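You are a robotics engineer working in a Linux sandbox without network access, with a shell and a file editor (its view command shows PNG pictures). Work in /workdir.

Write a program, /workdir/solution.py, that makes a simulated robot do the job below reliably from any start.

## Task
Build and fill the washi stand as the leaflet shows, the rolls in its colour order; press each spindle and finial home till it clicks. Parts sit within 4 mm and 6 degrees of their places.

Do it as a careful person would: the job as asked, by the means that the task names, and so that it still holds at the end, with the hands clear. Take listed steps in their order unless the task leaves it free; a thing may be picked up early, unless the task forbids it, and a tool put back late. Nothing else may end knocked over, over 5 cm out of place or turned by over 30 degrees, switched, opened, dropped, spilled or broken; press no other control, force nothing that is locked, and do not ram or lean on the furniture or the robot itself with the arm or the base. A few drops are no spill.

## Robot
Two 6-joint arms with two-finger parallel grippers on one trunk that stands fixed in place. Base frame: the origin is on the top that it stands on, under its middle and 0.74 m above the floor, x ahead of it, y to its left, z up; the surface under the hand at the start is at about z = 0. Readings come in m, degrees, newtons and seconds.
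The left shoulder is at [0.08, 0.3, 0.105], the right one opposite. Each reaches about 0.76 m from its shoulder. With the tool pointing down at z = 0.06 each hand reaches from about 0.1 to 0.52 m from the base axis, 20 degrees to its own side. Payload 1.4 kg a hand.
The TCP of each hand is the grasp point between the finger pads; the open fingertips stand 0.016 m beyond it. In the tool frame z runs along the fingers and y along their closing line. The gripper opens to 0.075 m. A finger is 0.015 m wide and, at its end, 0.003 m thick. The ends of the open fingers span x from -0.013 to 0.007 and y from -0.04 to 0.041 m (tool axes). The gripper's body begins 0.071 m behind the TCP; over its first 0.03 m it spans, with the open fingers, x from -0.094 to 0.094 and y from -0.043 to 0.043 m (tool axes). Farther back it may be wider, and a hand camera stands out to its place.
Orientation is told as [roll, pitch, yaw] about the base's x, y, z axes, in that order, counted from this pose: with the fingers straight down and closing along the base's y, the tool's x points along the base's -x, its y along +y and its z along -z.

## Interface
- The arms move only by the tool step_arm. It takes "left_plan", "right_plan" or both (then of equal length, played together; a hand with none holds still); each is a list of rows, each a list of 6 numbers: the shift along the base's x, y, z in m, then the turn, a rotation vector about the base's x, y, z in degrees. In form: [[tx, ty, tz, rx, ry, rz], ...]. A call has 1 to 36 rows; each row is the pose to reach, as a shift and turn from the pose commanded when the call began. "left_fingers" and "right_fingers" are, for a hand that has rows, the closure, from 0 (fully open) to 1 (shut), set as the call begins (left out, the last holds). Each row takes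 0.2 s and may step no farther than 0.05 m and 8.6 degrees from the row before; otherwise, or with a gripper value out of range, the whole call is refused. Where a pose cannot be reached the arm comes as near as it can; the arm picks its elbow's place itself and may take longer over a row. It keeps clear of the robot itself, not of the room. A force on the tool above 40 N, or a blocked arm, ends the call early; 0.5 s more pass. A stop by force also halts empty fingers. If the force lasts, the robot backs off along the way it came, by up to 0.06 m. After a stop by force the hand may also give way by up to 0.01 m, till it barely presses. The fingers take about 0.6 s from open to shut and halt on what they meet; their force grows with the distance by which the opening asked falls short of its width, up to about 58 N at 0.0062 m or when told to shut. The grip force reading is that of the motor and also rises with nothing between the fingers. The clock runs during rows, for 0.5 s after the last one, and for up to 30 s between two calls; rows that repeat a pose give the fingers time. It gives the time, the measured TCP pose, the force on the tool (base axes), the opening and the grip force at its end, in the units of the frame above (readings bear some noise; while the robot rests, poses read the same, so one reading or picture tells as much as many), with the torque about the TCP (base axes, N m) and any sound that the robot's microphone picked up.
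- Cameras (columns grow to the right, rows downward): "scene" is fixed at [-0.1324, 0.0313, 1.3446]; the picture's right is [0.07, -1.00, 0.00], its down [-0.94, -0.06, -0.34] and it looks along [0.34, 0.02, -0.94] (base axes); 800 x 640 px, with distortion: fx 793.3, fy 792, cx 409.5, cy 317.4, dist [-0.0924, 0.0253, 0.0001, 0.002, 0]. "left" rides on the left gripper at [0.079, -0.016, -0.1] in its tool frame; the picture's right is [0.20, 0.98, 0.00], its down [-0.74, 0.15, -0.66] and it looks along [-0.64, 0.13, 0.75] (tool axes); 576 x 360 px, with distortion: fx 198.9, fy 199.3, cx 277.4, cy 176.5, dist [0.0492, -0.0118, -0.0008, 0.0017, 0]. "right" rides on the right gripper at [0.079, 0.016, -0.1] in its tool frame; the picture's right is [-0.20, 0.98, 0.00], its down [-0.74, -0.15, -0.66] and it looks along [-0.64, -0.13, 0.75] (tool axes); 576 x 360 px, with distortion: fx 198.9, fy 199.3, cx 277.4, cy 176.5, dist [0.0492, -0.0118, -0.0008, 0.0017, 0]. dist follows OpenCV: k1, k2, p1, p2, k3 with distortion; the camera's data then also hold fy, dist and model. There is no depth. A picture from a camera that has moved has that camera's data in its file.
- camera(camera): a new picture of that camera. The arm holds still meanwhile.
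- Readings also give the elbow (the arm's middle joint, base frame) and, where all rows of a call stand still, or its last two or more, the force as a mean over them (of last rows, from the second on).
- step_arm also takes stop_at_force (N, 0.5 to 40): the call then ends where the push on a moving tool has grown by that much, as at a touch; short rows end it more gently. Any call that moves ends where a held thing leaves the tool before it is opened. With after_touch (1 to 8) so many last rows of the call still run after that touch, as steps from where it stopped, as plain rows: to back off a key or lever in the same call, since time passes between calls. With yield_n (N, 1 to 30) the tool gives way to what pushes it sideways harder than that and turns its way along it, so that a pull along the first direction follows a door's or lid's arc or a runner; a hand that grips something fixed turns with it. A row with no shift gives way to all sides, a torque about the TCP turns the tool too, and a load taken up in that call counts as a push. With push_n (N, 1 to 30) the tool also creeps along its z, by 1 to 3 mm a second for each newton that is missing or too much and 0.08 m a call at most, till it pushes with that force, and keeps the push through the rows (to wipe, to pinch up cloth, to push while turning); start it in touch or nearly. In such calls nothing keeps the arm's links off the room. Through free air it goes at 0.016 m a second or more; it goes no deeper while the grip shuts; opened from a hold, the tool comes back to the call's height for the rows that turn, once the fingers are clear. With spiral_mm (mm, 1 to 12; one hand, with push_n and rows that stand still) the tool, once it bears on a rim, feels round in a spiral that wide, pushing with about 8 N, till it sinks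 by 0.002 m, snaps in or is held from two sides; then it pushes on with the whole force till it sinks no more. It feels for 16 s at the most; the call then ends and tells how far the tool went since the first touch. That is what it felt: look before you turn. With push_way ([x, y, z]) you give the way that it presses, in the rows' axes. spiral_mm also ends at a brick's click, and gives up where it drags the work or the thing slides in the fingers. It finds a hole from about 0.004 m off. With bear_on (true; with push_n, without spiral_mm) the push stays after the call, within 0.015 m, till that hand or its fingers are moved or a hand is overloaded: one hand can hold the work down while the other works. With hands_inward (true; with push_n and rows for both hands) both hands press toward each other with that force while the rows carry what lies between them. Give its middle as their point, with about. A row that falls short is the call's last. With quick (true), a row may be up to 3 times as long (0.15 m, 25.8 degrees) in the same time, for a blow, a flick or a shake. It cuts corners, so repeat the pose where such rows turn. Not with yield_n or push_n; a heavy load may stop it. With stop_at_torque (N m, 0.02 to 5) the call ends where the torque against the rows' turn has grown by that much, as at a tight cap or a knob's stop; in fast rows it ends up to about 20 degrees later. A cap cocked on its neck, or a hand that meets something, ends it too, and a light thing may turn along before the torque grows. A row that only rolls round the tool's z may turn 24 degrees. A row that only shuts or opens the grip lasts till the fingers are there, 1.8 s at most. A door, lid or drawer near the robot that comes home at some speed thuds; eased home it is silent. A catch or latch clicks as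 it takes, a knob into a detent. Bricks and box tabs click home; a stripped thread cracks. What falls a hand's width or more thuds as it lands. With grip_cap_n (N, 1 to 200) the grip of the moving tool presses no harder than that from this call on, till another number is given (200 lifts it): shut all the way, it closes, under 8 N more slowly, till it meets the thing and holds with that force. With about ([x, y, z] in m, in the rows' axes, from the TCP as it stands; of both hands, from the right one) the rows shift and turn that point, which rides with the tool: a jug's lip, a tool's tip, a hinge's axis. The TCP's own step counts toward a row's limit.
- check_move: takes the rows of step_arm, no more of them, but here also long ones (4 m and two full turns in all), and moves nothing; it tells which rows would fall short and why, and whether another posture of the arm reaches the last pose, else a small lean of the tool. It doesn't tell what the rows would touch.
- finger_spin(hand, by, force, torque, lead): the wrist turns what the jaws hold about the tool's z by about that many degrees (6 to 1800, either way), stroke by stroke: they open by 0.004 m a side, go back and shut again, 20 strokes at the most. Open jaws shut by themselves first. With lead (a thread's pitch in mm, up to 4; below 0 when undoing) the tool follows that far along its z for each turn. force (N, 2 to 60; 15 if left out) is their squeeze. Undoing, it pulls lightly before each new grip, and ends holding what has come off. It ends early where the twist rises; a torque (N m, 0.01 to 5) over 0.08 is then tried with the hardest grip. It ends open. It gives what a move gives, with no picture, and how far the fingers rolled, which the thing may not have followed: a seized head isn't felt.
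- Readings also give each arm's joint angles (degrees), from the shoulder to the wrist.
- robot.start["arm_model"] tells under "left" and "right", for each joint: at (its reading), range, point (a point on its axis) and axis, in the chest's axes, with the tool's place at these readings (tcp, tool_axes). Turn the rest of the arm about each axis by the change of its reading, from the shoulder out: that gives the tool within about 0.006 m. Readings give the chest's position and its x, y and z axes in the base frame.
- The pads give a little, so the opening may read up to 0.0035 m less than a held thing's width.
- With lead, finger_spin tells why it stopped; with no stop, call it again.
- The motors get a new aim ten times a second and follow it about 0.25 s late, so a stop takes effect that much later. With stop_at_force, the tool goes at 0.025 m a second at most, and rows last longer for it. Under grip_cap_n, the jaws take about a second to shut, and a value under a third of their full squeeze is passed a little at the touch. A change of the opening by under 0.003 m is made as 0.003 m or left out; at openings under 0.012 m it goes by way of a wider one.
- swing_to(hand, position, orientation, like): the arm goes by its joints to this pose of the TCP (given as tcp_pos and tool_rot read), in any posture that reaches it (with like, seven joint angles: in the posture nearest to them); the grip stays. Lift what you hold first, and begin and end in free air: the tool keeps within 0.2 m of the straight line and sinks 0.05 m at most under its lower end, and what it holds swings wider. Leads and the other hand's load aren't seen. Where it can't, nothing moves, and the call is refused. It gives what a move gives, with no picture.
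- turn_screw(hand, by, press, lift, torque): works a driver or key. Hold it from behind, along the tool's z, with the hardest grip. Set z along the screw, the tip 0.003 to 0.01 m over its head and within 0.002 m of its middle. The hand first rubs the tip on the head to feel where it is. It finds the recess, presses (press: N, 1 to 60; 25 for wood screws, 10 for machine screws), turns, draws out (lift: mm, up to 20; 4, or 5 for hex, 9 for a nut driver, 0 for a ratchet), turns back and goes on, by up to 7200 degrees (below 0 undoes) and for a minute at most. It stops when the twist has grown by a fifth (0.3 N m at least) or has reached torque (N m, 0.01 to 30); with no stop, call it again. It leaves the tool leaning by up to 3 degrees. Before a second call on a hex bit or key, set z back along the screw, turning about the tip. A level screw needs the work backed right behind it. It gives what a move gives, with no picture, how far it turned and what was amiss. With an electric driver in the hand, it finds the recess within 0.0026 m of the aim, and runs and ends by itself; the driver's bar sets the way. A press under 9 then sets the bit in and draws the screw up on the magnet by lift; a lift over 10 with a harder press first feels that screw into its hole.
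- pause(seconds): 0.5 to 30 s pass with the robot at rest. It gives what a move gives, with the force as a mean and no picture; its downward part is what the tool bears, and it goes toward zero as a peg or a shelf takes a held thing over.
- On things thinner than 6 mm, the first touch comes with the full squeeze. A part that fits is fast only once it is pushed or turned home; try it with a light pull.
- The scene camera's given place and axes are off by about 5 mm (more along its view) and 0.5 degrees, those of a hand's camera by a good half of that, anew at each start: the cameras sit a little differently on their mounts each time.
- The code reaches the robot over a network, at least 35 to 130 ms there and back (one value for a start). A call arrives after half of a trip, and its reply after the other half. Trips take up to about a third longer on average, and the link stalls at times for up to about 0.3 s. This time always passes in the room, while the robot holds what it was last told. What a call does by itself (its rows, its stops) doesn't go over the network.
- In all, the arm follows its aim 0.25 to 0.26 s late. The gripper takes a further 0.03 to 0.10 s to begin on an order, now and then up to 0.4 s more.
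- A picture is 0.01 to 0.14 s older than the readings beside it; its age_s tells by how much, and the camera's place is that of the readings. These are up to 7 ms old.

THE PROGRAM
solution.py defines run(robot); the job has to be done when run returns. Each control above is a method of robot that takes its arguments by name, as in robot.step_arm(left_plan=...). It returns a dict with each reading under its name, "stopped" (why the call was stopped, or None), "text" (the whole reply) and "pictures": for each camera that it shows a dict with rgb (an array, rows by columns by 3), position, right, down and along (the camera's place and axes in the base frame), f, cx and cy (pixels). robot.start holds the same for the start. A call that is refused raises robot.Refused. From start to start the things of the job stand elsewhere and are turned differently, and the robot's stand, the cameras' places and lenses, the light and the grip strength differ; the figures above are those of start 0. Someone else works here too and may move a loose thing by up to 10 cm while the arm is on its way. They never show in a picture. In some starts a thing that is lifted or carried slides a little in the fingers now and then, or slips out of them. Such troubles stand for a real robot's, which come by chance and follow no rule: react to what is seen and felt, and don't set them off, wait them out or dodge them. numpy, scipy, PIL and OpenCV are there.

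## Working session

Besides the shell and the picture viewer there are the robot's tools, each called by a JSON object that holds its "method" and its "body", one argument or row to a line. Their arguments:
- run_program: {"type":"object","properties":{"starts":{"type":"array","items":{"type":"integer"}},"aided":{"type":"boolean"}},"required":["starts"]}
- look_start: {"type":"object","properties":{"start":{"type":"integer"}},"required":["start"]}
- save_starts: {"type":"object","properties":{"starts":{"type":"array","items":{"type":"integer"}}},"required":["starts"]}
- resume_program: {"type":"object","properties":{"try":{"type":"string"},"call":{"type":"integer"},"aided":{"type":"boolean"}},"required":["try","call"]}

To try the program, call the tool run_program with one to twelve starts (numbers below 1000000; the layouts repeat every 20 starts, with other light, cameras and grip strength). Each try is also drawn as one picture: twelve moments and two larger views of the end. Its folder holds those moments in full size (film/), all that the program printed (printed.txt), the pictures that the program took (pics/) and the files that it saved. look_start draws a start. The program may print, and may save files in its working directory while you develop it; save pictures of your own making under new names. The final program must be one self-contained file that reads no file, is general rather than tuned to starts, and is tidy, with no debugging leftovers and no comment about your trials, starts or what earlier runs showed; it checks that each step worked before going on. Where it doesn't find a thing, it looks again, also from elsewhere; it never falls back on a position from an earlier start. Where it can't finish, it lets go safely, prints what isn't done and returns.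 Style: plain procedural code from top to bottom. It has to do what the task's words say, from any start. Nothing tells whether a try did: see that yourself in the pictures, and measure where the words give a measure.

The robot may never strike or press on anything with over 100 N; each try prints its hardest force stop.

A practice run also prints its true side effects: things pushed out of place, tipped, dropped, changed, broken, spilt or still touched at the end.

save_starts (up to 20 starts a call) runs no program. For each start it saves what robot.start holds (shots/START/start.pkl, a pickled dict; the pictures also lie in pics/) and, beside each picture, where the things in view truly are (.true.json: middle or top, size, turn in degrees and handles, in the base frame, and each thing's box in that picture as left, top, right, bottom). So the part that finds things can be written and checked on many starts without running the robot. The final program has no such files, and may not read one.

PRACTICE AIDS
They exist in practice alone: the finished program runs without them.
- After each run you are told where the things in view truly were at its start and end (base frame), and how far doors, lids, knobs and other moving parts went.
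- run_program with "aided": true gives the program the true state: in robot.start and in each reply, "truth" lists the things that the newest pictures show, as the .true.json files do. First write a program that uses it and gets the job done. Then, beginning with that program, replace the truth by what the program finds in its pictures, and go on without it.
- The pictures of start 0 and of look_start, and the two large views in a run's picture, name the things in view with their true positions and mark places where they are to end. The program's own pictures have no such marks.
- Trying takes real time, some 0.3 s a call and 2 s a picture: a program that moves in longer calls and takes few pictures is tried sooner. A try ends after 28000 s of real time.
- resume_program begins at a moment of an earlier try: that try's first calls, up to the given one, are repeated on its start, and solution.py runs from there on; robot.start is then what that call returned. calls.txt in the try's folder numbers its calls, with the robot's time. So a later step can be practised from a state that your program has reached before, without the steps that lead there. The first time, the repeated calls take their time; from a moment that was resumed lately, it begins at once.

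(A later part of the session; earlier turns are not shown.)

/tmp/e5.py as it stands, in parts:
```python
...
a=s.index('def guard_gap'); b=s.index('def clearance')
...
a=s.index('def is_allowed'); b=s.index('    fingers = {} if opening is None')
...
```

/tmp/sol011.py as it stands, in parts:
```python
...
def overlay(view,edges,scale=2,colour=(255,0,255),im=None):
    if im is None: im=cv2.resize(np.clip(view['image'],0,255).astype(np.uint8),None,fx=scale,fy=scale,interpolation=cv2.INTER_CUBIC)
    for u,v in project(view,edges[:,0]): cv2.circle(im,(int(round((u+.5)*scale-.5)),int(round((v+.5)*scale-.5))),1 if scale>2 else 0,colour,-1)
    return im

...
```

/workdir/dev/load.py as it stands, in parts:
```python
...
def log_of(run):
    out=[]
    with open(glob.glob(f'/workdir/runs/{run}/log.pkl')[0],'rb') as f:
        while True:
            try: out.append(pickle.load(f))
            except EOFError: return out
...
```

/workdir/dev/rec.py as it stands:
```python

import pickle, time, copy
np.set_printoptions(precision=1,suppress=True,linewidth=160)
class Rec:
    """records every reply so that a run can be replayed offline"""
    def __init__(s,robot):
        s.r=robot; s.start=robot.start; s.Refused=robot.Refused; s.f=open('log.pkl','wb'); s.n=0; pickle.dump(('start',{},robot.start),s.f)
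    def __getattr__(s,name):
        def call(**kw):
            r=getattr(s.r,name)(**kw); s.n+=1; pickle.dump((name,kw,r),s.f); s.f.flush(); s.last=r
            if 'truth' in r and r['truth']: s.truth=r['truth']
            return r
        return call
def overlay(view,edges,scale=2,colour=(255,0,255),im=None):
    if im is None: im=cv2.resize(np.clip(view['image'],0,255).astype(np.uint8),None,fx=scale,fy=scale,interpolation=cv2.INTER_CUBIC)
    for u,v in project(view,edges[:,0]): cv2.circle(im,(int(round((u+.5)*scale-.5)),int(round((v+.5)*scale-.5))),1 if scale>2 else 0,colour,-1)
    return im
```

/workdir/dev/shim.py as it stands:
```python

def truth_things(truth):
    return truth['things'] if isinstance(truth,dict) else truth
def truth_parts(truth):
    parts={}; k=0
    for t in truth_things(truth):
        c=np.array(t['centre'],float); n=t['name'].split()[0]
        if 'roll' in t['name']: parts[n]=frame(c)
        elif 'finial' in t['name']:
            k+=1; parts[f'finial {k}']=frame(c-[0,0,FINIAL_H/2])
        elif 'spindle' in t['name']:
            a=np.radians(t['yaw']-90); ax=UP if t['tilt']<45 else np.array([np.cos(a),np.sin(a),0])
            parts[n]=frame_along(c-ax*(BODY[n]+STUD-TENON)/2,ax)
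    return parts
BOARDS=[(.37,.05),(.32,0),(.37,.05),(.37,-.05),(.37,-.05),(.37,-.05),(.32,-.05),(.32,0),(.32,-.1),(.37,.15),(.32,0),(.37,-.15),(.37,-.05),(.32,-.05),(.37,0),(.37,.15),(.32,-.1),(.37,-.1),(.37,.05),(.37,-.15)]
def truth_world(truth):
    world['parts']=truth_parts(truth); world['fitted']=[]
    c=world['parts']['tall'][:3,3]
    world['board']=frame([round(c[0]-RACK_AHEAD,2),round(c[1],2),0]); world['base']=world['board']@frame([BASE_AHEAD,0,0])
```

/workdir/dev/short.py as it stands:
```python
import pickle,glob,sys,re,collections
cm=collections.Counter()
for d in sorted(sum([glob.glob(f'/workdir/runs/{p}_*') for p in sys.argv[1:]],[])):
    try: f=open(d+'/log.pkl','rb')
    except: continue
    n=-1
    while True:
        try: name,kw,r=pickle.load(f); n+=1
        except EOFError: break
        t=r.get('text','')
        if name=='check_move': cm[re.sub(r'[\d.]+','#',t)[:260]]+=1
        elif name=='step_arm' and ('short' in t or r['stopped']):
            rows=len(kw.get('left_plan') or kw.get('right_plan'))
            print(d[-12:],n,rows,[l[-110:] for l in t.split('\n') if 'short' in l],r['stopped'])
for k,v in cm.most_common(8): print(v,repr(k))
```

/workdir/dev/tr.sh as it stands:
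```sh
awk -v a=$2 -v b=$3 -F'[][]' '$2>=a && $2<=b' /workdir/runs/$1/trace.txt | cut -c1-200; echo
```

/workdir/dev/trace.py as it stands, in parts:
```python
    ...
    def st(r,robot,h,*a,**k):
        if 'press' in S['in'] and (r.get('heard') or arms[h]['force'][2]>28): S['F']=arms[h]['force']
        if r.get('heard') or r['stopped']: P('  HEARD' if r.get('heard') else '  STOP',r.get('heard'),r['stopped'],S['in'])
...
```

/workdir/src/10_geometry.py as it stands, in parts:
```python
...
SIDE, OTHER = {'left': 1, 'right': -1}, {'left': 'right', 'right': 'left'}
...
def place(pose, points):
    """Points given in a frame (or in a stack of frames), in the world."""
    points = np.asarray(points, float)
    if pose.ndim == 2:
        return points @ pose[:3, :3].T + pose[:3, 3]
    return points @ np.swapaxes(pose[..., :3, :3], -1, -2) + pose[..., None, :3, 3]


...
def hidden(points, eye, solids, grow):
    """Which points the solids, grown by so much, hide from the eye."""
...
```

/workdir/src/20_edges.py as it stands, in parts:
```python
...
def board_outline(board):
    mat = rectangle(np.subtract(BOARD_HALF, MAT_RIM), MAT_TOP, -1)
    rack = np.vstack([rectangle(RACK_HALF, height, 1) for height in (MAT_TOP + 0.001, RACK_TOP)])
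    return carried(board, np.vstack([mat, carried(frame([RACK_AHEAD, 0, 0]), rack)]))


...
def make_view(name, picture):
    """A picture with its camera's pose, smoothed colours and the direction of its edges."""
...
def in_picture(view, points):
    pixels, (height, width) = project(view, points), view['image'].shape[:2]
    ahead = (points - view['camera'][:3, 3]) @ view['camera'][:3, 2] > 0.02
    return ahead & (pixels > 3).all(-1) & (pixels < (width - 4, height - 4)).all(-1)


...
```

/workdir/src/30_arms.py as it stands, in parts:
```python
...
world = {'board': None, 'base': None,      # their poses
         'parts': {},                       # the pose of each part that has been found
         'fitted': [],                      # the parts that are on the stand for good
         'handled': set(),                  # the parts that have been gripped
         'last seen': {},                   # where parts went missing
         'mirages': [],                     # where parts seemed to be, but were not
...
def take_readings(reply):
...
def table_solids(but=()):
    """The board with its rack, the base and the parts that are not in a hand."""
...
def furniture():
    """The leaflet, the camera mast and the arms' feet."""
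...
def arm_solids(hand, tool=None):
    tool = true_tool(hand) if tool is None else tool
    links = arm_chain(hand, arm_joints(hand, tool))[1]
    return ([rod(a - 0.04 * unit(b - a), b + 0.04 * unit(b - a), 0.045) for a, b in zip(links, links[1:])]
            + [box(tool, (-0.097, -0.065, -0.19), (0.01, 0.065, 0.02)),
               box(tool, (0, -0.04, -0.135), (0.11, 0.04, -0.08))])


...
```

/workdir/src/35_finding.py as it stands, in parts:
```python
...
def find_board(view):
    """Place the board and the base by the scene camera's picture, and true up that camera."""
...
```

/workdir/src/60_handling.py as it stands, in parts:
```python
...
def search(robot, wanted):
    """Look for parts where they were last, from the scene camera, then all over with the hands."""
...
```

{"method": "run_program", "body": {
  "starts": [156,176,71,72,93,74,75,77,78,99,80,81]
}}

```text
start 156: the program ran to its end; ended at 936 s after 604 calls; force stops 1, the hardest at 40 N; side effects: none; picture: runs/029_start156/film.png
truly, at the start (base frame, m): pink washi roll middle [0.364, -0.186, 0.015], turned -105.0 degrees; red washi roll middle [0.145, -0.042, 0.012], turned 133.0 degrees; orange washi roll middle [0.113, -0.19, 0.008], turned -66.0 degrees; yellow washi roll middle [0.152, 0.115, 0.013], turned 69.0 degrees; green washi roll middle [0.451, -0.294, 0.015], turned -77.0 degrees; teal washi roll middle [0.334, -0.028, 0.015], turned -26.0 degrees; blue washi roll middle [0.374, 0.257, 0.011], turned -58.0 degrees; purple washi roll middle [0.214, -0.424, 0.015], turned -78.0 degrees; black washi roll middle [0.036, -0.175, 0.008], turned -8.0 degrees; white washi roll middle [0.334, 0.107, 0.015], turned -163.0 degrees; short beech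 spindle middle [0.464, -0.062, 0.02], turned 180.0 degrees; walnut finial middle [0.448, 0.253, 0.015], turned -73.0 degrees; medium beech spindle middle [0.394, 0.089, 0.02], turned 171.0 degrees; walnut finial middle [0.292, -0.489, 0.012], turned -148.0 degrees; tall beech spindle middle [0.425, -0.1, 0.06], turned 90.0 degrees; walnut finial middle [0.357, 0.04, 0.019], turned 11.0 degrees
truly, at the end (base frame, m): pink washi roll middle [0.245, -0.023, 0.037], turned 73.0 degrees; red washi roll middle [0.244, -0.023, 0.052], turned -66.0 degrees; orange washi roll middle [0.244, -0.1, 0.037], turned 31.0 degrees; yellow washi roll middle [0.244, -0.098, 0.052], turned -1.0 degrees; green washi roll middle [0.245, -0.099, 0.067], turned -176.0 degrees; teal washi roll middle [0.245, -0.177, 0.037], turned -66.0 degrees; blue washi roll middle [0.245, -0.177, 0.052], turned -59.0 degrees; purple washi roll middle [0.245, -0.177, 0.067], turned 102.0 degrees; black washi roll middle [0.244, -0.177, 0.082], turned -178.0 degrees; white washi roll middle [0.245, -0.177, 0.097], turned -73.0 degrees; walnut finial middle [0.245, -0.178, 0.12], turned -72.0 degrees; walnut finial middle [0.245, -0.1, 0.09], turned 157.0 degrees; tall beech spindle middle [0.245, -0.178, 0.066], turned 89.0 degrees; walnut finial middle [0.245, -0.022, 0.075], turned 168.0 degrees; marble base middle [0.245, -0.1, 0.018], turned -90.0 degrees; tape project board middle [0.32, -0.1, 0.012], turned -90.0 degrees
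[242] orange: it has slid to the fingertips
[411] black: it has slid to the fingertips
[603] The stand is built and filled.

start 176: the program ran to its end; ended at 1024 s after 661 calls; force stops 0; side effects: none; picture: runs/029_start176/film.png
truly, at the start (base frame, m): pink washi roll middle [0.364, -0.186, 0.015], turned -105.0 degrees; red washi roll middle [0.145, -0.042, 0.012], turned 133.0 degrees; orange washi roll middle [0.113, -0.19, 0.008], turned -66.0 degrees; yellow washi roll middle [0.152, 0.115, 0.013], turned 69.0 degrees; green washi roll middle [0.451, -0.294, 0.015], turned -77.0 degrees; teal washi roll middle [0.334, -0.028, 0.015], turned -26.0 degrees; blue washi roll middle [0.374, 0.257, 0.011], turned -58.0 degrees; purple washi roll middle [0.214, -0.424, 0.015], turned -78.0 degrees; black washi roll middle [0.036, -0.175, 0.008], turned -8.0 degrees; white washi roll middle [0.334, 0.107, 0.015], turned -163.0 degrees; short beech spindle middle [0.464, -0.062, 0.02], turned 180.0 degrees; walnut finial middle [0.448, 0.253, 0.015], turned -73.0 degrees; medium beech spindle middle [0.394, 0.089, 0.02], turned 171.0 degrees; walnut finial middle [0.292, -0.489, 0.012], turned -148.0 degrees; tall beech spindle middle [0.425, -0.1, 0.06], turned 90.0 degrees; walnut finial middle [0.357, 0.04, 0.019], turned 11.0 degrees
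truly, at the end (base frame, m): pink washi roll middle [0.246, -0.022, 0.037], turned -66.0 degrees; red washi roll middle [0.246, -0.023, 0.052], turned -67.0 degrees; orange washi roll middle [0.244, -0.1, 0.037], turned 178.0 degrees; yellow washi roll middle [0.245, -0.1, 0.052], turned 7.0 degrees; green washi roll middle [0.246, -0.101, 0.067], turned 174.0 degrees; teal washi roll middle [0.245, -0.179, 0.037], turned -67.0 degrees; blue washi roll middle [0.243, -0.178, 0.052], turned -49.0 degrees; purple washi roll middle [0.245, -0.18, 0.067], turned 9.0 degrees; black washi roll middle [0.245, -0.18, 0.082], turned 40.0 degrees; white washi roll middle [0.245, -0.179, 0.097], turned 157.0 degrees; walnut finial middle [0.245, -0.178, 0.12], turned -72.0 degrees; walnut finial middle [0.245, -0.1, 0.09], turned -77.0 degrees; tall beech spindle middle [0.245, -0.178, 0.066], turned 89.0 degrees; walnut finial middle [0.245, -0.022, 0.075], turned 163.0 degrees; marble base middle [0.245, -0.1, 0.018], turned -90.0 degrees; tape project board middle [0.32, -0.1, 0.012], turned -90.0 degrees
[223] red: it slipped from the fingers
[265] orange: it or the stand is not seen clearly
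[385] blue: it has slid to the fingertips
[660] The stand is built and filled.

start 71: the program ran to its end; ended at 1047 s after 692 calls; force stops 0; side effects: none; picture: runs/029_start71/film.png
truly, at the start (base frame, m): pink washi roll middle [0.382, -0.214, 0.015], turned -153.0 degrees; red washi roll middle [0.365, 0.163, 0.015], turned -22.0 degrees; orange washi roll middle [0.248, -0.321, 0.015], turned 118.0 degrees; yellow washi roll middle [0.227, 0.168, 0.015], turned -16.0 degrees; green washi roll middle [0.371, -0.352, 0.015], turned 8.0 degrees; teal washi roll middle [0.484, 0.067, 0.015], turned 22.0 degrees; blue washi roll middle [0.23, 0.059, 0.015], turned -6.0 degrees; purple washi roll middle [0.423, -0.527, 0.008], turned -24.0 degrees; black washi roll middle [0.262, -0.487, 0.015], turned -100.0 degrees; white washi roll middle [0.378, 0.04, 0.015], turned -63.0 degrees; short beech spindle middle [0.445, -0.323, 0.02], turned -72.0 degrees; walnut finial middle [0.431, 0.189, 0.019], turned 119.0 degrees; medium beech spindle middle [0.429, -0.034, 0.02], turned -176.0 degrees; walnut finial middle [0.371, -0.449, 0.019], turned 175.0 degrees; tall beech spindle middle [0.475, -0.15, 0.06], turned 90.0 degrees; walnut finial middle [0.479, -0.021, 0.019], turned -41.0 degrees
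truly, at the end (base frame, m): pink washi roll middle [0.295, -0.074, 0.037], turned 79.0 degrees; red washi roll middle [0.295, -0.072, 0.052], turned -62.0 degrees; orange washi roll middle [0.295, -0.151, 0.037], turned 148.0 degrees; yellow washi roll middle [0.295, -0.151, 0.052], turned 178.0 degrees; green washi roll middle [0.294, -0.151, 0.067], turned 37.0 degrees; teal washi roll middle [0.295, -0.228, 0.037], turned 60.0 degrees; blue washi roll middle [0.294, -0.229, 0.052], turned 71.0 degrees; purple washi roll middle [0.295, -0.229, 0.067], turned 8.0 degrees; black washi roll middle [0.295, -0.228, 0.082], turned 80.0 degrees; white washi roll middle [0.296, -0.228, 0.097], turned 33.0 degrees; walnut finial middle [0.295, -0.15, 0.09], turned 155.0 degrees; medium beech spindle middle [0.295, -0.15, 0.051], turned 137.0 degrees; walnut finial middle [0.295, -0.228, 0.12], turned -162.0 degrees; tall beech spindle middle [0.295, -0.228, 0.066], turned 100.0 degrees; walnut finial middle [0.295, -0.072, 0.075], turned -69.0 degrees; marble base middle [0.295, -0.15, 0.018], turned -90.0 degrees
[48] short: the fingers do not get down round it
[388] teal: it slipped from the fingers
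[691] The stand is built and filled.

start 72: the program crashed; ended at 0 s after 0 calls; force stops 0; side effects: none; picture: runs/029_start72/film.png
truly, at the start (base frame, m): pink washi roll middle [0.384, -0.072, 0.015], turned -45.0 degrees; red washi roll middle [0.356, 0.3, 0.012], turned 2.0 degrees; orange washi roll middle [0.404, -0.395, 0.013], turned 69.0 degrees; yellow washi roll middle [0.242, 0.123, 0.015], turned -44.0 degrees; green washi roll middle [0.393, -0.222, 0.015], turned 137.0 degrees; teal washi roll middle [0.469, 0.128, 0.015], turned 15.0 degrees; blue washi roll middle [0.242, 0.282, 0.015], turned 84.0 degrees; purple washi roll middle [0.046, -0.151, 0.008], turned -78.0 degrees; black washi roll middle [0.205, -0.352, 0.013], turned 12.0 degrees; white washi roll middle [0.418, 0.034, 0.015], turned -47.0 degrees; short beech spindle middle [0.376, 0.129, 0.02], turned 154.0 degrees; walnut finial middle [0.377, 0.222, 0.019], turned 144.0 degrees; medium beech spindle middle [0.443, -0.168, 0.02], turned -164.0 degrees; walnut finial middle [0.312, -0.398, 0.016], turned 20.0 degrees; tall beech spindle middle [0.475, -0.05, 0.06], turned 90.0 degrees; walnut finial middle [0.506, -0.204, 0.019], turned -127.0 degrees
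truly, at the end (base frame, m): pink washi roll middle [0.384, -0.072, 0.015], turned -45.0 degrees; red washi roll middle [0.356, 0.3, 0.012], turned 2.0 degrees; orange washi roll middle [0.404, -0.395, 0.013], turned 69.0 degrees; yellow washi roll middle [0.242, 0.123, 0.015], turned -44.0 degrees; green washi roll middle [0.393, -0.222, 0.015], turned 137.0 degrees; teal washi roll middle [0.469, 0.128, 0.015], turned 15.0 degrees; blue washi roll middle [0.242, 0.282, 0.015], turned 84.0 degrees; purple washi roll middle [0.046, -0.151, 0.008], turned -78.0 degrees; black washi roll middle [0.205, -0.352, 0.013], turned 12.0 degrees; white washi roll middle [0.418, 0.034, 0.015], turned -47.0 degrees; short beech spindle middle [0.376, 0.129, 0.02], turned 154.0 degrees; walnut finial middle [0.377, 0.222, 0.019], turned 144.0 degrees; medium beech spindle middle [0.443, -0.168, 0.02], turned -164.0 degrees; walnut finial middle [0.312, -0.398, 0.016], turned 20.0 degrees; tall beech spindle middle [0.475, -0.05, 0.06], turned 90.0 degrees; walnut finial middle [0.506, -0.204, 0.019], turned -127.0 degrees
Traceback (most recent call last):
  File "solution.py", line 2097, in run
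    try: run0(robot)
         ~~~~^^^^^^^
  File "solution.py", line 2004, in run
    spot_parts(scene_view(robot.start['pictures']['scene']), PARTS, world['board'][:3, 3], 0.7)
               ~~~~~~~~~~^^^^^^^^^^^^^^^^^^^^^^^^^^^^^^^^^^
  File "solution.py", line 1054, in scene_view
    return add_colours(view)
  File "solution.py", line 742, in add_colours
    image = view['image'] / world['grey'].get(view['name'], world['grey']['scene'])
                                                            ~~~~~~~~~~~~~^^^^^^^^^
KeyError: 'scene'

start 93: the program ran to its end; ended at 845 s after 556 calls; force stops 0; side effects: none; picture: runs/029_start93/film.png
truly, at the start (base frame, m): pink washi roll middle [0.329, -0.202, 0.015], turned 126.0 degrees; red washi roll middle [0.471, 0.228, 0.015], turned -105.0 degrees; orange washi roll middle [0.339, -0.47, 0.008], turned 28.0 degrees; yellow washi roll middle [0.148, 0.155, 0.012], turned 65.0 degrees; green washi roll middle [0.421, -0.227, 0.015], turned 111.0 degrees; teal washi roll middle [0.347, -0.014, 0.015], turned -121.0 degrees; blue washi roll middle [0.147, 0.243, 0.012], turned 122.0 degrees; purple washi roll middle [0.193, -0.357, 0.015], turned -103.0 degrees; black washi roll middle [0.265, -0.41, 0.011], turned 92.0 degrees; white washi roll middle [0.324, -0.117, 0.015], turned 170.0 degrees; short beech spindle middle [0.439, 0.096, 0.02], turned 155.0 degrees; walnut finial middle [0.238, 0.279, 0.019], turned -95.0 degrees; medium beech spindle middle [0.472, 0.038, 0.02], turned -25.0 degrees; walnut finial middle [0.154, -0.224, 0.017], turned 115.0 degrees; tall beech spindle middle [0.425, -0.05, 0.06], turned 90.0 degrees; walnut finial middle [0.375, 0.06, 0.019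], turned 148.0 degrees
truly, at the end (base frame, m): pink washi roll middle [0.244, 0.028, 0.037], turned 16.0 degrees; red washi roll middle [0.245, 0.029, 0.052], turned -146.0 degrees; orange washi roll middle [0.245, -0.049, 0.037], turned -32.0 degrees; yellow washi roll middle [0.246, -0.049, 0.052], turned 14.0 degrees; green washi roll middle [0.245, -0.049, 0.067], turned 160.0 degrees; teal washi roll middle [0.246, -0.128, 0.037], turned 109.0 degrees; blue washi roll middle [0.245, -0.129, 0.052], turned -15.0 degrees; purple washi roll middle [0.245, -0.127, 0.067], turned -12.0 degrees; black washi roll middle [0.245, -0.128, 0.082], turned -151.0 degrees; white washi roll middle [0.244, -0.127, 0.097], turned 30.0 degrees; walnut finial middle [0.245, 0.028, 0.075], turned 16.0 degrees; medium beech spindle middle [0.245, -0.05, 0.051], turned 157.0 degrees; walnut finial middle [0.245, -0.05, 0.09], turned 77.0 degrees; walnut finial middle [0.245, -0.128, 0.12], turned 155.0 degrees; marble base middle [0.245, -0.05, 0.018], turned -90.0 degrees; tape project board middle [0.32, -0.05, 0.012], turned -90.0 degrees
[555] The stand is built and filled.

start 74: the program ran to its end; ended at 858 s after 592 calls; force stops 0; side effects: none; picture: runs/029_start74/film.png
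truly, at the start (base frame, m): pink washi roll middle [0.364, -0.224, 0.015], turned 53.0 degrees; red washi roll middle [0.383, 0.331, 0.015], turned -51.0 degrees; orange washi roll middle [0.198, -0.142, 0.012], turned -104.0 degrees; yellow washi roll middle [0.196, -0.003, 0.012], turned -71.0 degrees; green washi roll middle [0.488, -0.149, 0.015], turned -173.0 degrees; teal washi roll middle [0.405, 0.061, 0.015], turned 86.0 degrees; blue washi roll middle [0.516, 0.296, 0.015], turned -108.0 degrees; purple washi roll middle [0.313, -0.352, 0.012], turned -155.0 degrees; black washi roll middle [0.443, -0.359, 0.011], turned -54.0 degrees; white washi roll middle [0.445, 0.153, 0.015], turned 167.0 degrees; short beech spindle middle [0.515, 0.172, 0.02], turned -173.0 degrees; walnut finial middle [0.259, 0.358, 0.012], turned -28.0 degrees; medium beech spindle middle [0.495, -0.222, 0.02], turned -164.0 degrees; walnut finial middle [0.45, -0.285, 0.019], turned 90.0 degrees; tall beech spindle middle [0.475, 0.0, 0.06], turned 90.0 degrees; walnut finial middle [0.398, -0.1, 0.019], turned -107.0 degrees
truly, at the end (base frame, m): pink washi roll middle [0.295, 0.076, 0.037], turned 105.0 degrees; red washi roll middle [0.294, 0.079, 0.052], turned -52.0 degrees; orange washi roll middle [0.295, 0.001, 0.037], turned -75.0 degrees; yellow washi roll middle [0.296, 0.0, 0.052], turned -135.0 degrees; green washi roll middle [0.294, -0.001, 0.067], turned -143.0 degrees; teal washi roll middle [0.294, -0.079, 0.037], turned -46.0 degrees; blue washi roll middle [0.294, -0.077, 0.052], turned -126.0 degrees; purple washi roll middle [0.295, -0.079, 0.067], turned -34.0 degrees; black washi roll middle [0.296, -0.078, 0.082], turned 5.0 degrees; white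 washi roll middle [0.295, -0.077, 0.097], turned -2.0 degrees; walnut finial middle [0.295, 0.0, 0.09], turned 131.0 degrees; walnut finial middle [0.295, -0.078, 0.12], turned 139.0 degrees; tall beech spindle middle [0.295, -0.078, 0.066], turned 70.0 degrees; walnut finial middle [0.295, 0.078, 0.075], turned 137.0 degrees; marble base middle [0.295, 0.0, 0.018], turned -90.0 degrees; folded red t-shirt middle [0.2, -0.737, 0.035], turned -89.0 degrees
[591] The stand is built and filled.

start 75: the program ran to its end; ended at 852 s after 584 calls; force stops 0; side effects: none; picture: runs/029_start75/film.png
truly, at the start (base frame, m): pink washi roll middle [0.427, -0.06, 0.015], turned -93.0 degrees; red washi roll middle [0.351, 0.442, 0.015], turned 14.0 degrees; orange washi roll middle [0.258, -0.172, 0.015], turned -111.0 degrees; yellow washi roll middle [0.236, 0.431, 0.015], turned 112.0 degrees; green washi roll middle [0.469, 0.005, 0.015], turned 44.0 degrees; teal washi roll middle [0.418, 0.314, 0.015], turned -95.0 degrees; blue washi roll middle [0.223, 0.33, 0.015], turned -3.0 degrees; purple washi roll middle [0.061, -0.112, 0.008], turned 164.0 degrees; black washi roll middle [0.11, 0.028, 0.008], turned -69.0 degrees; white washi roll middle [0.501, 0.284, 0.015], turned -180.0 degrees; short beech spindle middle [0.437, 0.095, 0.02], turned 178.0 degrees; walnut finial middle [0.417, 0.501, 0.016], turned -160.0 degrees; medium beech spindle middle [0.408, 0.17, 0.02], turned -159.0 degrees; walnut finial middle [0.349, -0.232, 0.012], turned -118.0 degrees; tall beech spindle middle [0.475, 0.15, 0.06], turned 90.0 degrees; walnut finial middle [0.404, 0.246, 0.019], turned 150.0 degrees
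truly, at the end (base frame, m): pink washi roll middle [0.295, 0.229, 0.037], turned 166.0 degrees; red washi roll middle [0.295, 0.229, 0.052], turned 111.0 degrees; orange washi roll middle [0.295, 0.152, 0.037], turned -91.0 degrees; yellow washi roll middle [0.295, 0.151, 0.052], turned -98.0 degrees; green washi roll middle [0.295, 0.15, 0.067], turned 43.0 degrees; teal washi roll middle [0.294, 0.073, 0.037], turned -8.0 degrees; blue washi roll middle [0.294, 0.073, 0.052], turned -64.0 degrees; purple washi roll middle [0.293, 0.073, 0.067], turned -13.0 degrees; black washi roll middle [0.294, 0.073, 0.082], turned 105.0 degrees; white washi roll middle [0.294, 0.072, 0.097], turned 131.0 degrees; walnut finial middle [0.295, 0.15, 0.09], turned 91.0 degrees; walnut finial middle [0.295, 0.072, 0.12], turned -69.0 degrees; tall beech spindle middle [0.295, 0.072, 0.066], turned 44.0 degrees; walnut finial middle [0.295, 0.228, 0.075], turned 130.0 degrees; folded red t-shirt middle [0.2, -0.587, 0.035], turned -89.0 degrees; folded green t-shirt middle [0.208, -0.586, 0.014], turned -91.0 degrees
[583] The stand is built and filled.

start 77: the program ran to its end; ended at 735 s after 481 calls; force stops 0; side effects: none; picture: runs/029_start77/film.png
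truly, at the start (base frame, m): pink washi roll middle [0.374, -0.235, 0.015], turned 87.0 degrees; red washi roll middle [0.258, 0.237, 0.015], turned -8.0 degrees; orange washi roll middle [0.203, -0.299, 0.013], turned 165.0 degrees; yellow washi roll middle [0.441, 0.254, 0.012], turned -32.0 degrees; green washi roll middle [0.461, -0.313, 0.015], turned -41.0 degrees; teal washi roll middle [0.493, 0.122, 0.015], turned 43.0 degrees; blue washi roll middle [0.205, 0.003, 0.013], turned 24.0 degrees; purple washi roll middle [0.441, -0.468, 0.008], turned -24.0 degrees; black washi roll middle [0.332, -0.363, 0.015], turned 169.0 degrees; white washi roll middle [0.345, 0.124, 0.015], turned -72.0 degrees; short beech spindle middle [0.363, 0.004, 0.02], turned 148.0 degrees; walnut finial middle [0.506, 0.213, 0.019], turned 118.0 degrees; medium beech spindle middle [0.417, -0.152, 0.02], turned -172.0 degrees; walnut finial middle [0.205, -0.389, 0.017], turned -84.0 degrees; tall beech spindle middle [0.475, -0.1, 0.06], turned 90.0 degrees; walnut finial middle [0.498, -0.248, 0.019], turned 168.0 degrees
truly, at the end (base frame, m): pink washi roll middle [0.295, -0.024, 0.037], turned -20.0 degrees; red washi roll middle [0.294, -0.021, 0.052], turned -9.0 degrees; orange washi roll middle [0.294, -0.1, 0.037], turned -25.0 degrees; yellow washi roll middle [0.295, -0.099, 0.052], turned -12.0 degrees; green washi roll middle [0.295, -0.101, 0.067], turned -1.0 degrees; teal washi roll middle [0.295, -0.179, 0.037], turned 79.0 degrees; blue washi roll middle [0.294, -0.179, 0.052], turned 54.0 degrees; purple washi roll middle [0.294, -0.179, 0.067], turned 46.0 degrees; black washi roll middle [0.295, -0.178, 0.082], turned 79.0 degrees; white washi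 roll middle [0.294, -0.179, 0.097], turned -92.0 degrees; short beech spindle middle [0.295, -0.022, 0.044], turned 60.0 degrees; walnut finial middle [0.295, -0.022, 0.075], turned 77.0 degrees; medium beech spindle middle [0.295, -0.1, 0.051], turned 176.0 degrees; walnut finial middle [0.295, -0.1, 0.09], turned 40.0 degrees; tall beech spindle middle [0.295, -0.178, 0.066], turned 99.0 degrees; walnut finial middle [0.295, -0.178, 0.12], turned 57.0 degrees
[480] The stand is built and filled.

start 78: the program ran to its end; ended at 844 s after 565 calls; force stops 0; side effects: none; picture: runs/029_start78/film.png
truly, at the start (base frame, m): pink washi roll middle [0.35, -0.13, 0.015], turned 164.0 degrees; red washi roll middle [0.538, 0.326, 0.013], turned 133.0 degrees; orange washi roll middle [0.121, -0.106, 0.008], turned -143.0 degrees; yellow washi roll middle [0.204, 0.024, 0.013], turned 92.0 degrees; green washi roll middle [0.474, -0.156, 0.015], turned 90.0 degrees; teal washi roll middle [0.428, 0.209, 0.015], turned -52.0 degrees; blue washi roll middle [0.319, 0.207, 0.015], turned -81.0 degrees; purple washi roll middle [0.172, -0.262, 0.008], turned 117.0 degrees; black washi roll middle [0.259, -0.288, 0.015], turned -58.0 degrees; white washi roll middle [0.391, -0.037, 0.015], turned -90.0 degrees; short beech spindle middle [0.518, 0.141, 0.02], turned -168.0 degrees; walnut finial middle [0.432, 0.312, 0.019], turned 17.0 degrees; medium beech spindle middle [0.448, -0.091, 0.02], turned -167.0 degrees; walnut finial middle [0.338, -0.317, 0.012], turned -78.0 degrees; tall beech spindle middle [0.475, 0.05, 0.06], turned 90.0 degrees; walnut finial middle [0.421, 0.11, 0.019], turned -61.0 degrees
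truly, at the end (base frame, m): pink washi roll middle [0.296, 0.129, 0.037], turned 53.0 degrees; red washi roll middle [0.295, 0.127, 0.052], turned 124.0 degrees; orange washi roll middle [0.296, 0.049, 0.037], turned 37.0 degrees; yellow washi roll middle [0.295, 0.05, 0.052], turned 40.0 degrees; green washi roll middle [0.294, 0.05, 0.067], turned -10.0 degrees; teal washi roll middle [0.296, -0.029, 0.037], turned -102.0 degrees; blue washi roll middle [0.294, -0.028, 0.052], turned 16.0 degrees; purple washi roll middle [0.294, -0.027, 0.067], turned 80.0 degrees; black washi roll middle [0.296, -0.028, 0.082], turned 22.0 degrees; white washi roll middle [0.294, -0.028, 0.097], turned -89.0 degrees; walnut finial middle [0.295, 0.128, 0.075], turned -176.0 degrees; medium beech spindle middle [0.295, 0.05, 0.051], turned -172.0 degrees; walnut finial middle [0.295, 0.05, 0.09], turned -157.0 degrees; tall beech spindle middle [0.295, -0.028, 0.066], turned 95.0 degrees; walnut finial middle [0.295, -0.028, 0.12], turned -70.0 degrees; marble base middle [0.295, 0.05, 0.018], turned -90.0 degrees
[218] red: it has slid to the fingertips
[564] The stand is built and filled.

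start 99: the program ran to its end; ended at 1309 s after 766 calls; force stops 0; side effects: none; picture: runs/029_start99/film.png
truly, at the start (base frame, m): pink washi roll middle [0.431, -0.209, 0.015], turned -141.0 degrees; red washi roll middle [0.343, 0.076, 0.015], turned -38.0 degrees; orange washi roll middle [0.311, -0.387, 0.015], turned 78.0 degrees; yellow washi roll middle [0.348, 0.195, 0.013], turned -175.0 degrees; green washi roll middle [0.46, -0.359, 0.015], turned -97.0 degrees; teal washi roll middle [0.411, -0.056, 0.015], turned -68.0 degrees; blue washi roll middle [0.279, 0.196, 0.013], turned 118.0 degrees; purple washi roll middle [0.419, -0.511, 0.011], turned -135.0 degrees; black washi roll middle [0.179, -0.321, 0.008], turned 135.0 degrees; white washi roll middle [0.468, 0.056, 0.015], turned -122.0 degrees; short beech spindle middle [0.52, -0.08, 0.02], turned 140.0 degrees; walnut finial middle [0.217, 0.135, 0.019], turned 84.0 degrees; medium beech spindle middle [0.493, -0.274, 0.02], turned -131.0 degrees; tall beech spindle middle [0.475, -0.15, 0.06], turned 90.0 degrees; walnut finial middle [0.427, -0.119, 0.019], turned 153.0 degrees; tape project board middle [0.37, -0.15, 0.012], turned -90.0 degrees
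truly, at the end (base frame, m): pink washi roll middle [0.295, -0.072, 0.037], turned -90.0 degrees; red washi roll middle [0.294, -0.073, 0.052], turned 173.0 degrees; orange washi roll middle [0.294, -0.151, 0.037], turned 140.0 degrees; yellow washi roll middle [0.295, -0.149, 0.052], turned -146.0 degrees; green washi roll middle [0.296, -0.149, 0.067], turned -66.0 degrees; teal washi roll middle [0.295, -0.229, 0.037], turned 40.0 degrees; blue washi roll middle [0.295, -0.227, 0.052], turned 25.0 degrees; purple washi roll middle [0.296, -0.228, 0.067], turned 37.0 degrees; black washi roll middle [0.295, -0.227, 0.082], turned -25.0 degrees; white washi roll middle [0.294, -0.229, 0.097], turned -141.0 degrees; walnut finial middle [0.295, -0.072, 0.075], turned -86.0 degrees; walnut finial middle [0.295, -0.228, 0.12], turned 134.0 degrees; walnut finial middle [0.295, -0.15, 0.09], turned 174.0 degrees; marble base middle [0.295, -0.15, 0.018], turned -90.0 degrees; tape project board middle [0.37, -0.15, 0.012], turned -90.0 degrees
[97] short: it is not where it was
[229] short: it is nowhere to be seen
[765] The stand is built and filled.

start 80: the program ran to its end; ended at 878 s after 579 calls; force stops 0; side effects: none; picture: runs/029_start80/film.png
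truly, at the start (base frame, m): pink washi roll middle [0.393, 0.138, 0.015], turned 109.0 degrees; red washi roll middle [0.471, 0.395, 0.013], turned 11.0 degrees; orange washi roll middle [0.357, -0.281, 0.015], turned 11.0 degrees; yellow washi roll middle [0.27, 0.222, 0.015], turned 132.0 degrees; green washi roll middle [0.494, -0.128, 0.015], turned -5.0 degrees; teal washi roll middle [0.398, -0.024, 0.015], turned -98.0 degrees; blue washi roll middle [0.196, 0.231, 0.012], turned -16.0 degrees; purple washi roll middle [0.171, -0.037, 0.008], turned -93.0 degrees; black washi roll middle [0.273, -0.295, 0.013], turned 31.0 degrees; white washi roll middle [0.459, 0.241, 0.015], turned -8.0 degrees; short beech spindle middle [0.433, -0.133, 0.02], turned -89.0 degrees; walnut finial middle [0.237, 0.409, 0.012], turned -144.0 degrees; medium beech spindle middle [0.375, 0.254, 0.02], turned -164.0 degrees; walnut finial middle [0.109, -0.116, 0.012], turned 28.0 degrees; tall beech spindle middle [0.475, 0.05, 0.06], turned 90.0 degrees; walnut finial middle [0.37, -0.111, 0.019], turned 83.0 degrees
truly, at the end (base frame, m): pink washi roll middle [0.296, 0.128, 0.037], turned 100.0 degrees; red washi roll middle [0.295, 0.128, 0.052], turned -51.0 degrees; orange washi roll middle [0.294, 0.049, 0.037], turned -78.0 degrees; yellow washi roll middle [0.294, 0.051, 0.052], turned -118.0 degrees; green washi roll middle [0.294, 0.049, 0.067], turned -104.0 degrees; teal washi roll middle [0.294, -0.029, 0.037], turned -100.0 degrees; blue washi roll middle [0.294, -0.028, 0.052], turned 164.0 degrees; purple washi roll middle [0.295, -0.029, 0.067], turned -124.0 degrees; black washi roll middle [0.295, -0.028, 0.082], turned 153.0 degrees; white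 washi roll middle [0.294, -0.027, 0.097], turned 83.0 degrees; walnut finial middle [0.295, -0.028, 0.12], turned -52.0 degrees; walnut finial middle [0.295, 0.05, 0.09], turned -155.0 degrees; walnut finial middle [0.295, 0.128, 0.075], turned 103.0 degrees; marble base middle [0.295, 0.05, 0.018], turned -90.0 degrees; folded red t-shirt middle [0.2, -0.687, 0.035], turned -89.0 degrees; folded green t-shirt middle [0.208, -0.686, 0.014], turned -91.0 degrees
[42] short: it is not where it was
[530] finial 3: the fingers did not close on it
[578] The stand is built and filled.

start 81: the program ran to its end; ended at 884 s after 604 calls; force stops 0; side effects: none; picture: runs/029_start81/film.png
truly, at the start (base frame, m): pink washi roll middle [0.327, -0.181, 0.015], turned 123.0 degrees; red washi roll middle [0.326, 0.359, 0.011], turned -148.0 degrees; orange washi roll middle [0.142, -0.062, 0.011], turned 66.0 degrees; yellow washi roll middle [0.15, 0.178, 0.012], turned 50.0 degrees; green washi roll middle [0.453, -0.211, 0.015], turned 156.0 degrees; teal washi roll middle [0.376, 0.15, 0.015], turned -29.0 degrees; blue washi roll middle [0.251, 0.355, 0.012], turned 69.0 degrees; purple washi roll middle [0.223, -0.32, 0.015], turned 120.0 degrees; black washi roll middle [0.023, -0.143, 0.008], turned 73.0 degrees; white washi roll middle [0.3, 0.18, 0.015], turned -75.0 degrees; short beech spindle middle [0.466, 0.049, 0.02], turned -19.0 degrees; walnut finial middle [0.436, 0.336, 0.019], turned -36.0 degrees; medium beech spindle middle [0.473, 0.003, 0.02], turned 161.0 degrees; walnut finial middle [0.223, -0.157, 0.019], turned -151.0 degrees; tall beech spindle middle [0.425, 0.0, 0.06], turned 90.0 degrees; walnut finial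 middle [0.376, -0.029, 0.019], turned 85.0 degrees
truly, at the end (base frame, m): pink washi roll middle [0.244, 0.077, 0.037], turned 23.0 degrees; red washi roll middle [0.245, 0.079, 0.052], turned 72.0 degrees; orange washi roll middle [0.245, 0.002, 0.037], turned -110.0 degrees; yellow washi roll middle [0.245, 0.002, 0.052], turned -1.0 degrees; green washi roll middle [0.245, 0.001, 0.067], turned -155.0 degrees; teal washi roll middle [0.245, -0.076, 0.037], turned 65.0 degrees; blue washi roll middle [0.245, -0.076, 0.052], turned -94.0 degrees; purple washi roll middle [0.244, -0.079, 0.067], turned -52.0 degrees; black washi roll middle [0.244, -0.079, 0.082], turned -169.0 degrees; white washi roll middle [0.246, -0.077, 0.097], turned -96.0 degrees; walnut finial middle [0.245, -0.078, 0.12], turned 113.0 degrees; walnut finial middle [0.245, 0.0, 0.09], turned -130.0 degrees; walnut finial middle [0.245, 0.078, 0.075], turned 142.0 degrees; marble base middle [0.245, 0.0, 0.018], turned -90.0 degrees; tape project board middle [0.32, 0.0, 0.012], turned -90.0 degrees; folded red t-shirt middle [0.15, -0.737, 0.035], turned -89.0 degrees
[603] The stand is built and filled.
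```

```bash
cd /workdir && export OMP_NUM_THREADS=1 OPENBLAS_NUM_THREADS=1 && python3 - <<'E'
exec(open('dev/load.py').read())
L=log_of('029_start72'); st=L[0][2]
take_readings(st)
print({h:st[h+'_tcp_pos'] for h in SIDE},{h:st[h+'_joint angles'] for h in SIDE})
v=make_view('scene',st['pictures']['scene']); v['blockers']=arm_solids('left')+arm_solids('right')
print(v['camera'], find_board(v), world['board'][:2,3], v['camera'])
eye=v['camera'][:3,3]
spots=place(world['board'],np.mgrid[-0.145:0.145:25j, -0.325:0.325:50j, 0.008:0.008:1j].reshape(3, -1).T)
print([int(hidden(spots,eye,[s],0.004).sum()) for s in v['blockers']+furniture()+table_solids()[1:]], in_picture(v,spots).sum())
cv2.imwrite('/tmp/a.png',overlay(v,board_outline(world['board']),1)[:,:,::-1])
E
grep -n "STOP" runs/029_*/trace.txt | cut -c1-260; python3 dev/short.py 029 | cut -c1-220
```

```text
{'left': [0.3966, 0.2969, 0.1125], 'right': [0.398, -0.2968, 0.1193]} {'left': [0.4, 25.7, 0.0, 76.0, 79.7, 89.8, 0.3], 'right': [0.4, 26.4, 0.0, 73.6, 81.7, 89.8, 0.3]}
[[-0.22 -0.8   0.56 -0.09]
 [-0.98  0.18 -0.13 -0.02]
 [ 0.   -0.58 -0.82  0.63]
 [ 0.    0.    0.    1.  ]] True [ 0.38 -0.05] [[-0.22 -0.8   0.56 -0.08]
 [-0.98  0.18 -0.13 -0.01]
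 [ 0.   -0.57 -0.82  0.64]
 [ 0.    0.    0.    1.  ]]
[0, 0, 0, 7, 0, 9, 0, 0, 45, 12, 0, 0, 0, 1250, 0, 0, 0, 0, 198, 101] 1250
runs/029_start156/trace.txt:231:[401]   STOP None stopped in row 2 (left hand): the force on the tool passed its limit at 40 N (the readings are from after the stop); the commanded pose is now the measured one ['add_part', 'close_on']
029_start156 401 2 [] stopped in row 2 (left hand): the force on the tool passed its limit at 40 N (the readings are from after the stop); the commanded pose is now the measured one
029_start176 223 4 [] stopped in row 4 (right hand): the held thing left the tool; the commanded pose is now the measured one
/029_start71 388 4 [] stopped in row 4 (right hand): the held thing left the tool; the commanded pose is now the measured one
442 'every row is in reach'
3 'right hand would fall short: row #, #, #, #, #, #, #, #, #, #, #, #, #, #, #, # (row #: joint # at its end (# is at the shoulder); short by # m and # degrees; another posture of the arm reaches the last pose)'
3 'right hand would fall short: row #, #, #, #, #, #, #, #, #, #, #, #, #, # (row #: joint # at its end (# is at the shoulder); short by # m and # degrees; another posture of the arm reaches the last pose)'
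1 'left hand would fall short: row #, #, #, # (row #: the arm would meet the other arm; short by # m and # degrees; another posture of the arm reaches the last pose)'
1 'left hand would fall short: row #, #, #, #, # (row #: the arm would meet the other arm; short by # m and # degrees; another posture of the arm reaches the last pose)'
1 'left hand would fall short: row #, #, # (row #: the arm would meet the other arm; short by # m and # degrees; another posture of the arm reaches the last pose)'
1 'left hand would fall short: row #, #, #, #, #, #, #, #, #, #, #, # (row #: the arm would meet the other arm; short by # m and # degrees; another posture of the arm reaches the last pose)'
1 'right hand would fall short: row #, #, #, #, #, #, #, #, #, #, #, #, # (row #: joint # at its end (# is at the shoulder); short by # m and # degrees; another posture of the arm reaches the last pose)'
```

View /tmp/a.png

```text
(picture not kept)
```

```bash
cd /workdir && bash dev/tr.sh 029_start99 0 275 | grep -v "   look\|   hold\|  sink\|  feel" | cut -c1-150 | awk 'NR<45 || NR>150' | head -90
```

```text
[0]    spot scene  15 missing ['finial 3']
[3]    spot scene  [] missing ['finial 3']
[11]    spot right  [] missing ['finial 3']
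[20]    spot left  [] missing ['finial 3']
[22]    spot left  [] missing ['finial 3']
[25]    spot right  [] missing ['finial 3']
[27]    spot right  [] missing ['finial 3']
[29]    spot right  [] missing ['finial 3']
[32]    spot left  [] missing ['finial 3']
[35]    spot right  [] missing ['finial 3']
[37]    spot right  [] missing ['finial 3']
[39]    spot right  ['finial 3'] missing []
[41]    spot right  ['tall', 'teal', 'short'] missing ['finial 2']
[43]    spot right  ['pink', 'teal', 'tall', 'finial 2', 'medium'] missing ['short']
[43]    spot right odd [] missing ['short']
[43]    refit 9 m0.50 c0.94 [ 0.2 -0.6  0.1]
[43]  plan tall 1.04 right at [ 474.6 -154.5   60.2] ax [0.01, 0.01, 1.0] lean 30 w25 o41 
[47]    refit 79 m0.78 c0.96 [-0.3  0.3  0.3]
[52]   gripped tall 0.0244 off [-0.2 -0.3  0.3]
[74]    in place tall True 160 m0.75 [0.2 0.2 1.2] c0.99
[79]   gripped tall 0.0243 off [ 0.1 -0.4  0.8]
[85]   HEARD snap None ['add_part', 'add_part', 'press']
[86]   press True lever 0.001 h 0.8 F [ 0.4  0.1 15.3] after [ 0.5 -0.8 -0.4]
[89]    in place tall True 158 m0.76 [-0.  -0.   0.3] c0.99
[89] DONE tall t 48
[92]    spot right  ['short'] missing ['teal', 'finial 2']
[92]  plan short 0.10 left at [516.3 -80.6  19.8] ax [0.45, 0.89, 0.0] lean 90 w10 o18 RELAY
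[97]    refit -0 m0.17 c0.94 [5.4 6.5 0.1]
[97]    spot left  ['teal'] missing ['short', 'finial 2']
[97]    spot left odd [] missing ['short', 'finial 2']
[97]    refit -0 m0.17 c0.94 [5.4 6.5 0.1]
[97] !! short: it is not where it was
[99]    spot scene  [] missing ['short']
[101]    spot right  [] missing ['short']
[104]    spot left  [] missing ['short']
[106]    spot left  [] missing ['short']
[109]    spot right  [] missing ['short']
[111]    spot right  [] missing ['short']
[113]    spot right  [] missing ['short']
[116]    spot left  ['short'] missing []
[119]    spot right  ['pink'] missing ['short']
[119]    spot right odd [] missing ['short']
[119]    refit -0 m0.08 c0.08 [-4.5  3.2 -0. ]
[121]    spot scene  [] missing ['short']
```

```bash
cd /workdir && ls shots | tr '\n' ' '; ls dev; export OMP_NUM_THREADS=1; cat > dev/cams.py <<'E'
import pickle,glob,numpy as np,re,sys
seen={}
for f in glob.glob('/workdir/shots/*/start.pkl'): seen[int(f.split('/')[-2])]=pickle.load(open(f,'rb'))['pictures']['scene']
for f in glob.glob('/workdir/runs/0[0-2]*/log.pkl'):
    s=int(re.search(r'start(\d+)',f)[1])
    if s not in seen:
        try:
            p=pickle.load(open(f,'rb'))[2]['pictures']['scene']; seen[s]=p
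        except Exception: pass
for s in sorted(seen):
    p=seen[s]
    if s>=int(sys.argv[1]): print(s,np.round(p['position'],2).tolist(),round(p['f']),end=' | ')
E
python3 dev/cams.py 0
```

```text
0 1 10 11 12 13 14 15 16 17 18 19 2 3 4 5 6 7 8 9 ba.py
bak
build.sh
cam.py
e2.py
ed.py
errfit.py
fing.py
fing2.py
fit0.py
forces.py
hl.py
holds.py
kin.py
lint.py
load.py
mc.py
play.py
probe.py
rec.py
res.py
rp.py
shim.py
short.py
st.pkl
t1.py
t2.py
t3.py
t4.py
t5.py
tr.sh
trace.py
tw.py
x1.py
x2.py
x3.py
x4.py
0 [-0.13, 0.03, 1.34] 793 | 1 [-0.17, 0.42, 0.88] 748 | 2 [0.12, -0.05, 1.02] 646 | 3 [-0.05, 0.06, 1.03] 718 | 4 [0.1, 0.01, 1.08] 754 | 5 [0.03, 0.09, 1.01] 624 | 6 [-0.09, -0.17, 1.4] 793 | 7 [-0.45, -1.0, 1.33] 793 | 8 [-0.08, -0.26, 1.03] 715 | 9 [-0.46, -0.65, 0.84] 793 | 10 [-0.05, -0.05, 1.0] 723 | 11 [0.06, 0.03, 1.1] 653 | 12 [0.1, 0.0, 1.05] 694 | 13 [-0.21, -0.15, 1.38] 793 | 14 [-0.02, 0.02, 1.07] 793 | 15 [-0.24, -0.36, 0.77] 668 | 16 [-0.27, 0.05, 1.36] 793 | 17 [0.05, 0.08, 1.05] 793 | 18 [0.11, -0.05, 1.07] 624 | 19 [-0.11, 0.31, 0.89] 785 | 20 [-0.16, 0.13, 1.33] 793 | 21 [-0.04, -0.1, 1.02] 725 | 27 [0.06, -0.04, 1.07] 695 | 29 [-0.44, -0.76, 1.39] 793 | 39 [-0.08, 0.28, 0.93] 743 | 40 [-0.06, 0.1, 1.0] 757 | 41 [0.07, -0.07, 1.05] 732 | 47 [0.04, -0.1, 1.06] 710 | 51 [-0.68, -1.44, 0.7] 793 | 53 [-0.25, 0.4, 0.8] 793 | 56 [-0.22, 0.02, 1.38] 793 | 57 [0.09, 0.2, 1.02] 746 | 58 [0.12, -0.08, 1.07] 667 | 61 [0.05, -0.04, 1.05] 696 | 62 [0.07, -0.1, 1.0] 607 | 63 [-0.2, -0.2, 1.36] 793 | 64 [0.11, -0.06, 1.09] 744 | 65 [0.12, 0.03, 1.04] 652 | 66 [-0.07, -0.06, 1.05] 793 | 67 [-0.08, -0.08, 1.03] 741 | 68 [0.07, -0.1, 1.08] 788 | 69 [-0.42, -0.57, 0.96] 793 | 70 [-0.03, -0.12, 1.0] 720 | 71 [0.0, 0.35, 0.96] 694 | 72 [-0.09, -0.02, 0.63] 340 | 73 [0.06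, -0.18, 1.09] 676 | 74 [-0.05, -0.15, 1.05] 793 | 75 [0.01, -0.38, 0.9] 691 | 76 [-0.08, -0.07, 1.07] 792 | 77 [0.13, 0.22, 1.03] 742 | 78 [0.06, 0.18, 1.05] 749 | 79 [-0.12, -1.04, 0.97] 793 | 80 [-0.01, 0.14, 1.01] 700 | 81 [0.07, -0.09, 1.05] 736 | 93 [0.0, -0.23, 1.07] 676 | 96 [-0.16, 0.04, 1.4] 793 | 99 [-0.16, 0.31, 0.86] 793 | 116 [-0.1, 0.0, 1.05] 678 | 136 [0.01, -0.18, 1.09] 752 | 156 [-0.15, -0.09, 1.04] 781 | 176 [-0.07, 0.4, 0.91] 793 | 
```

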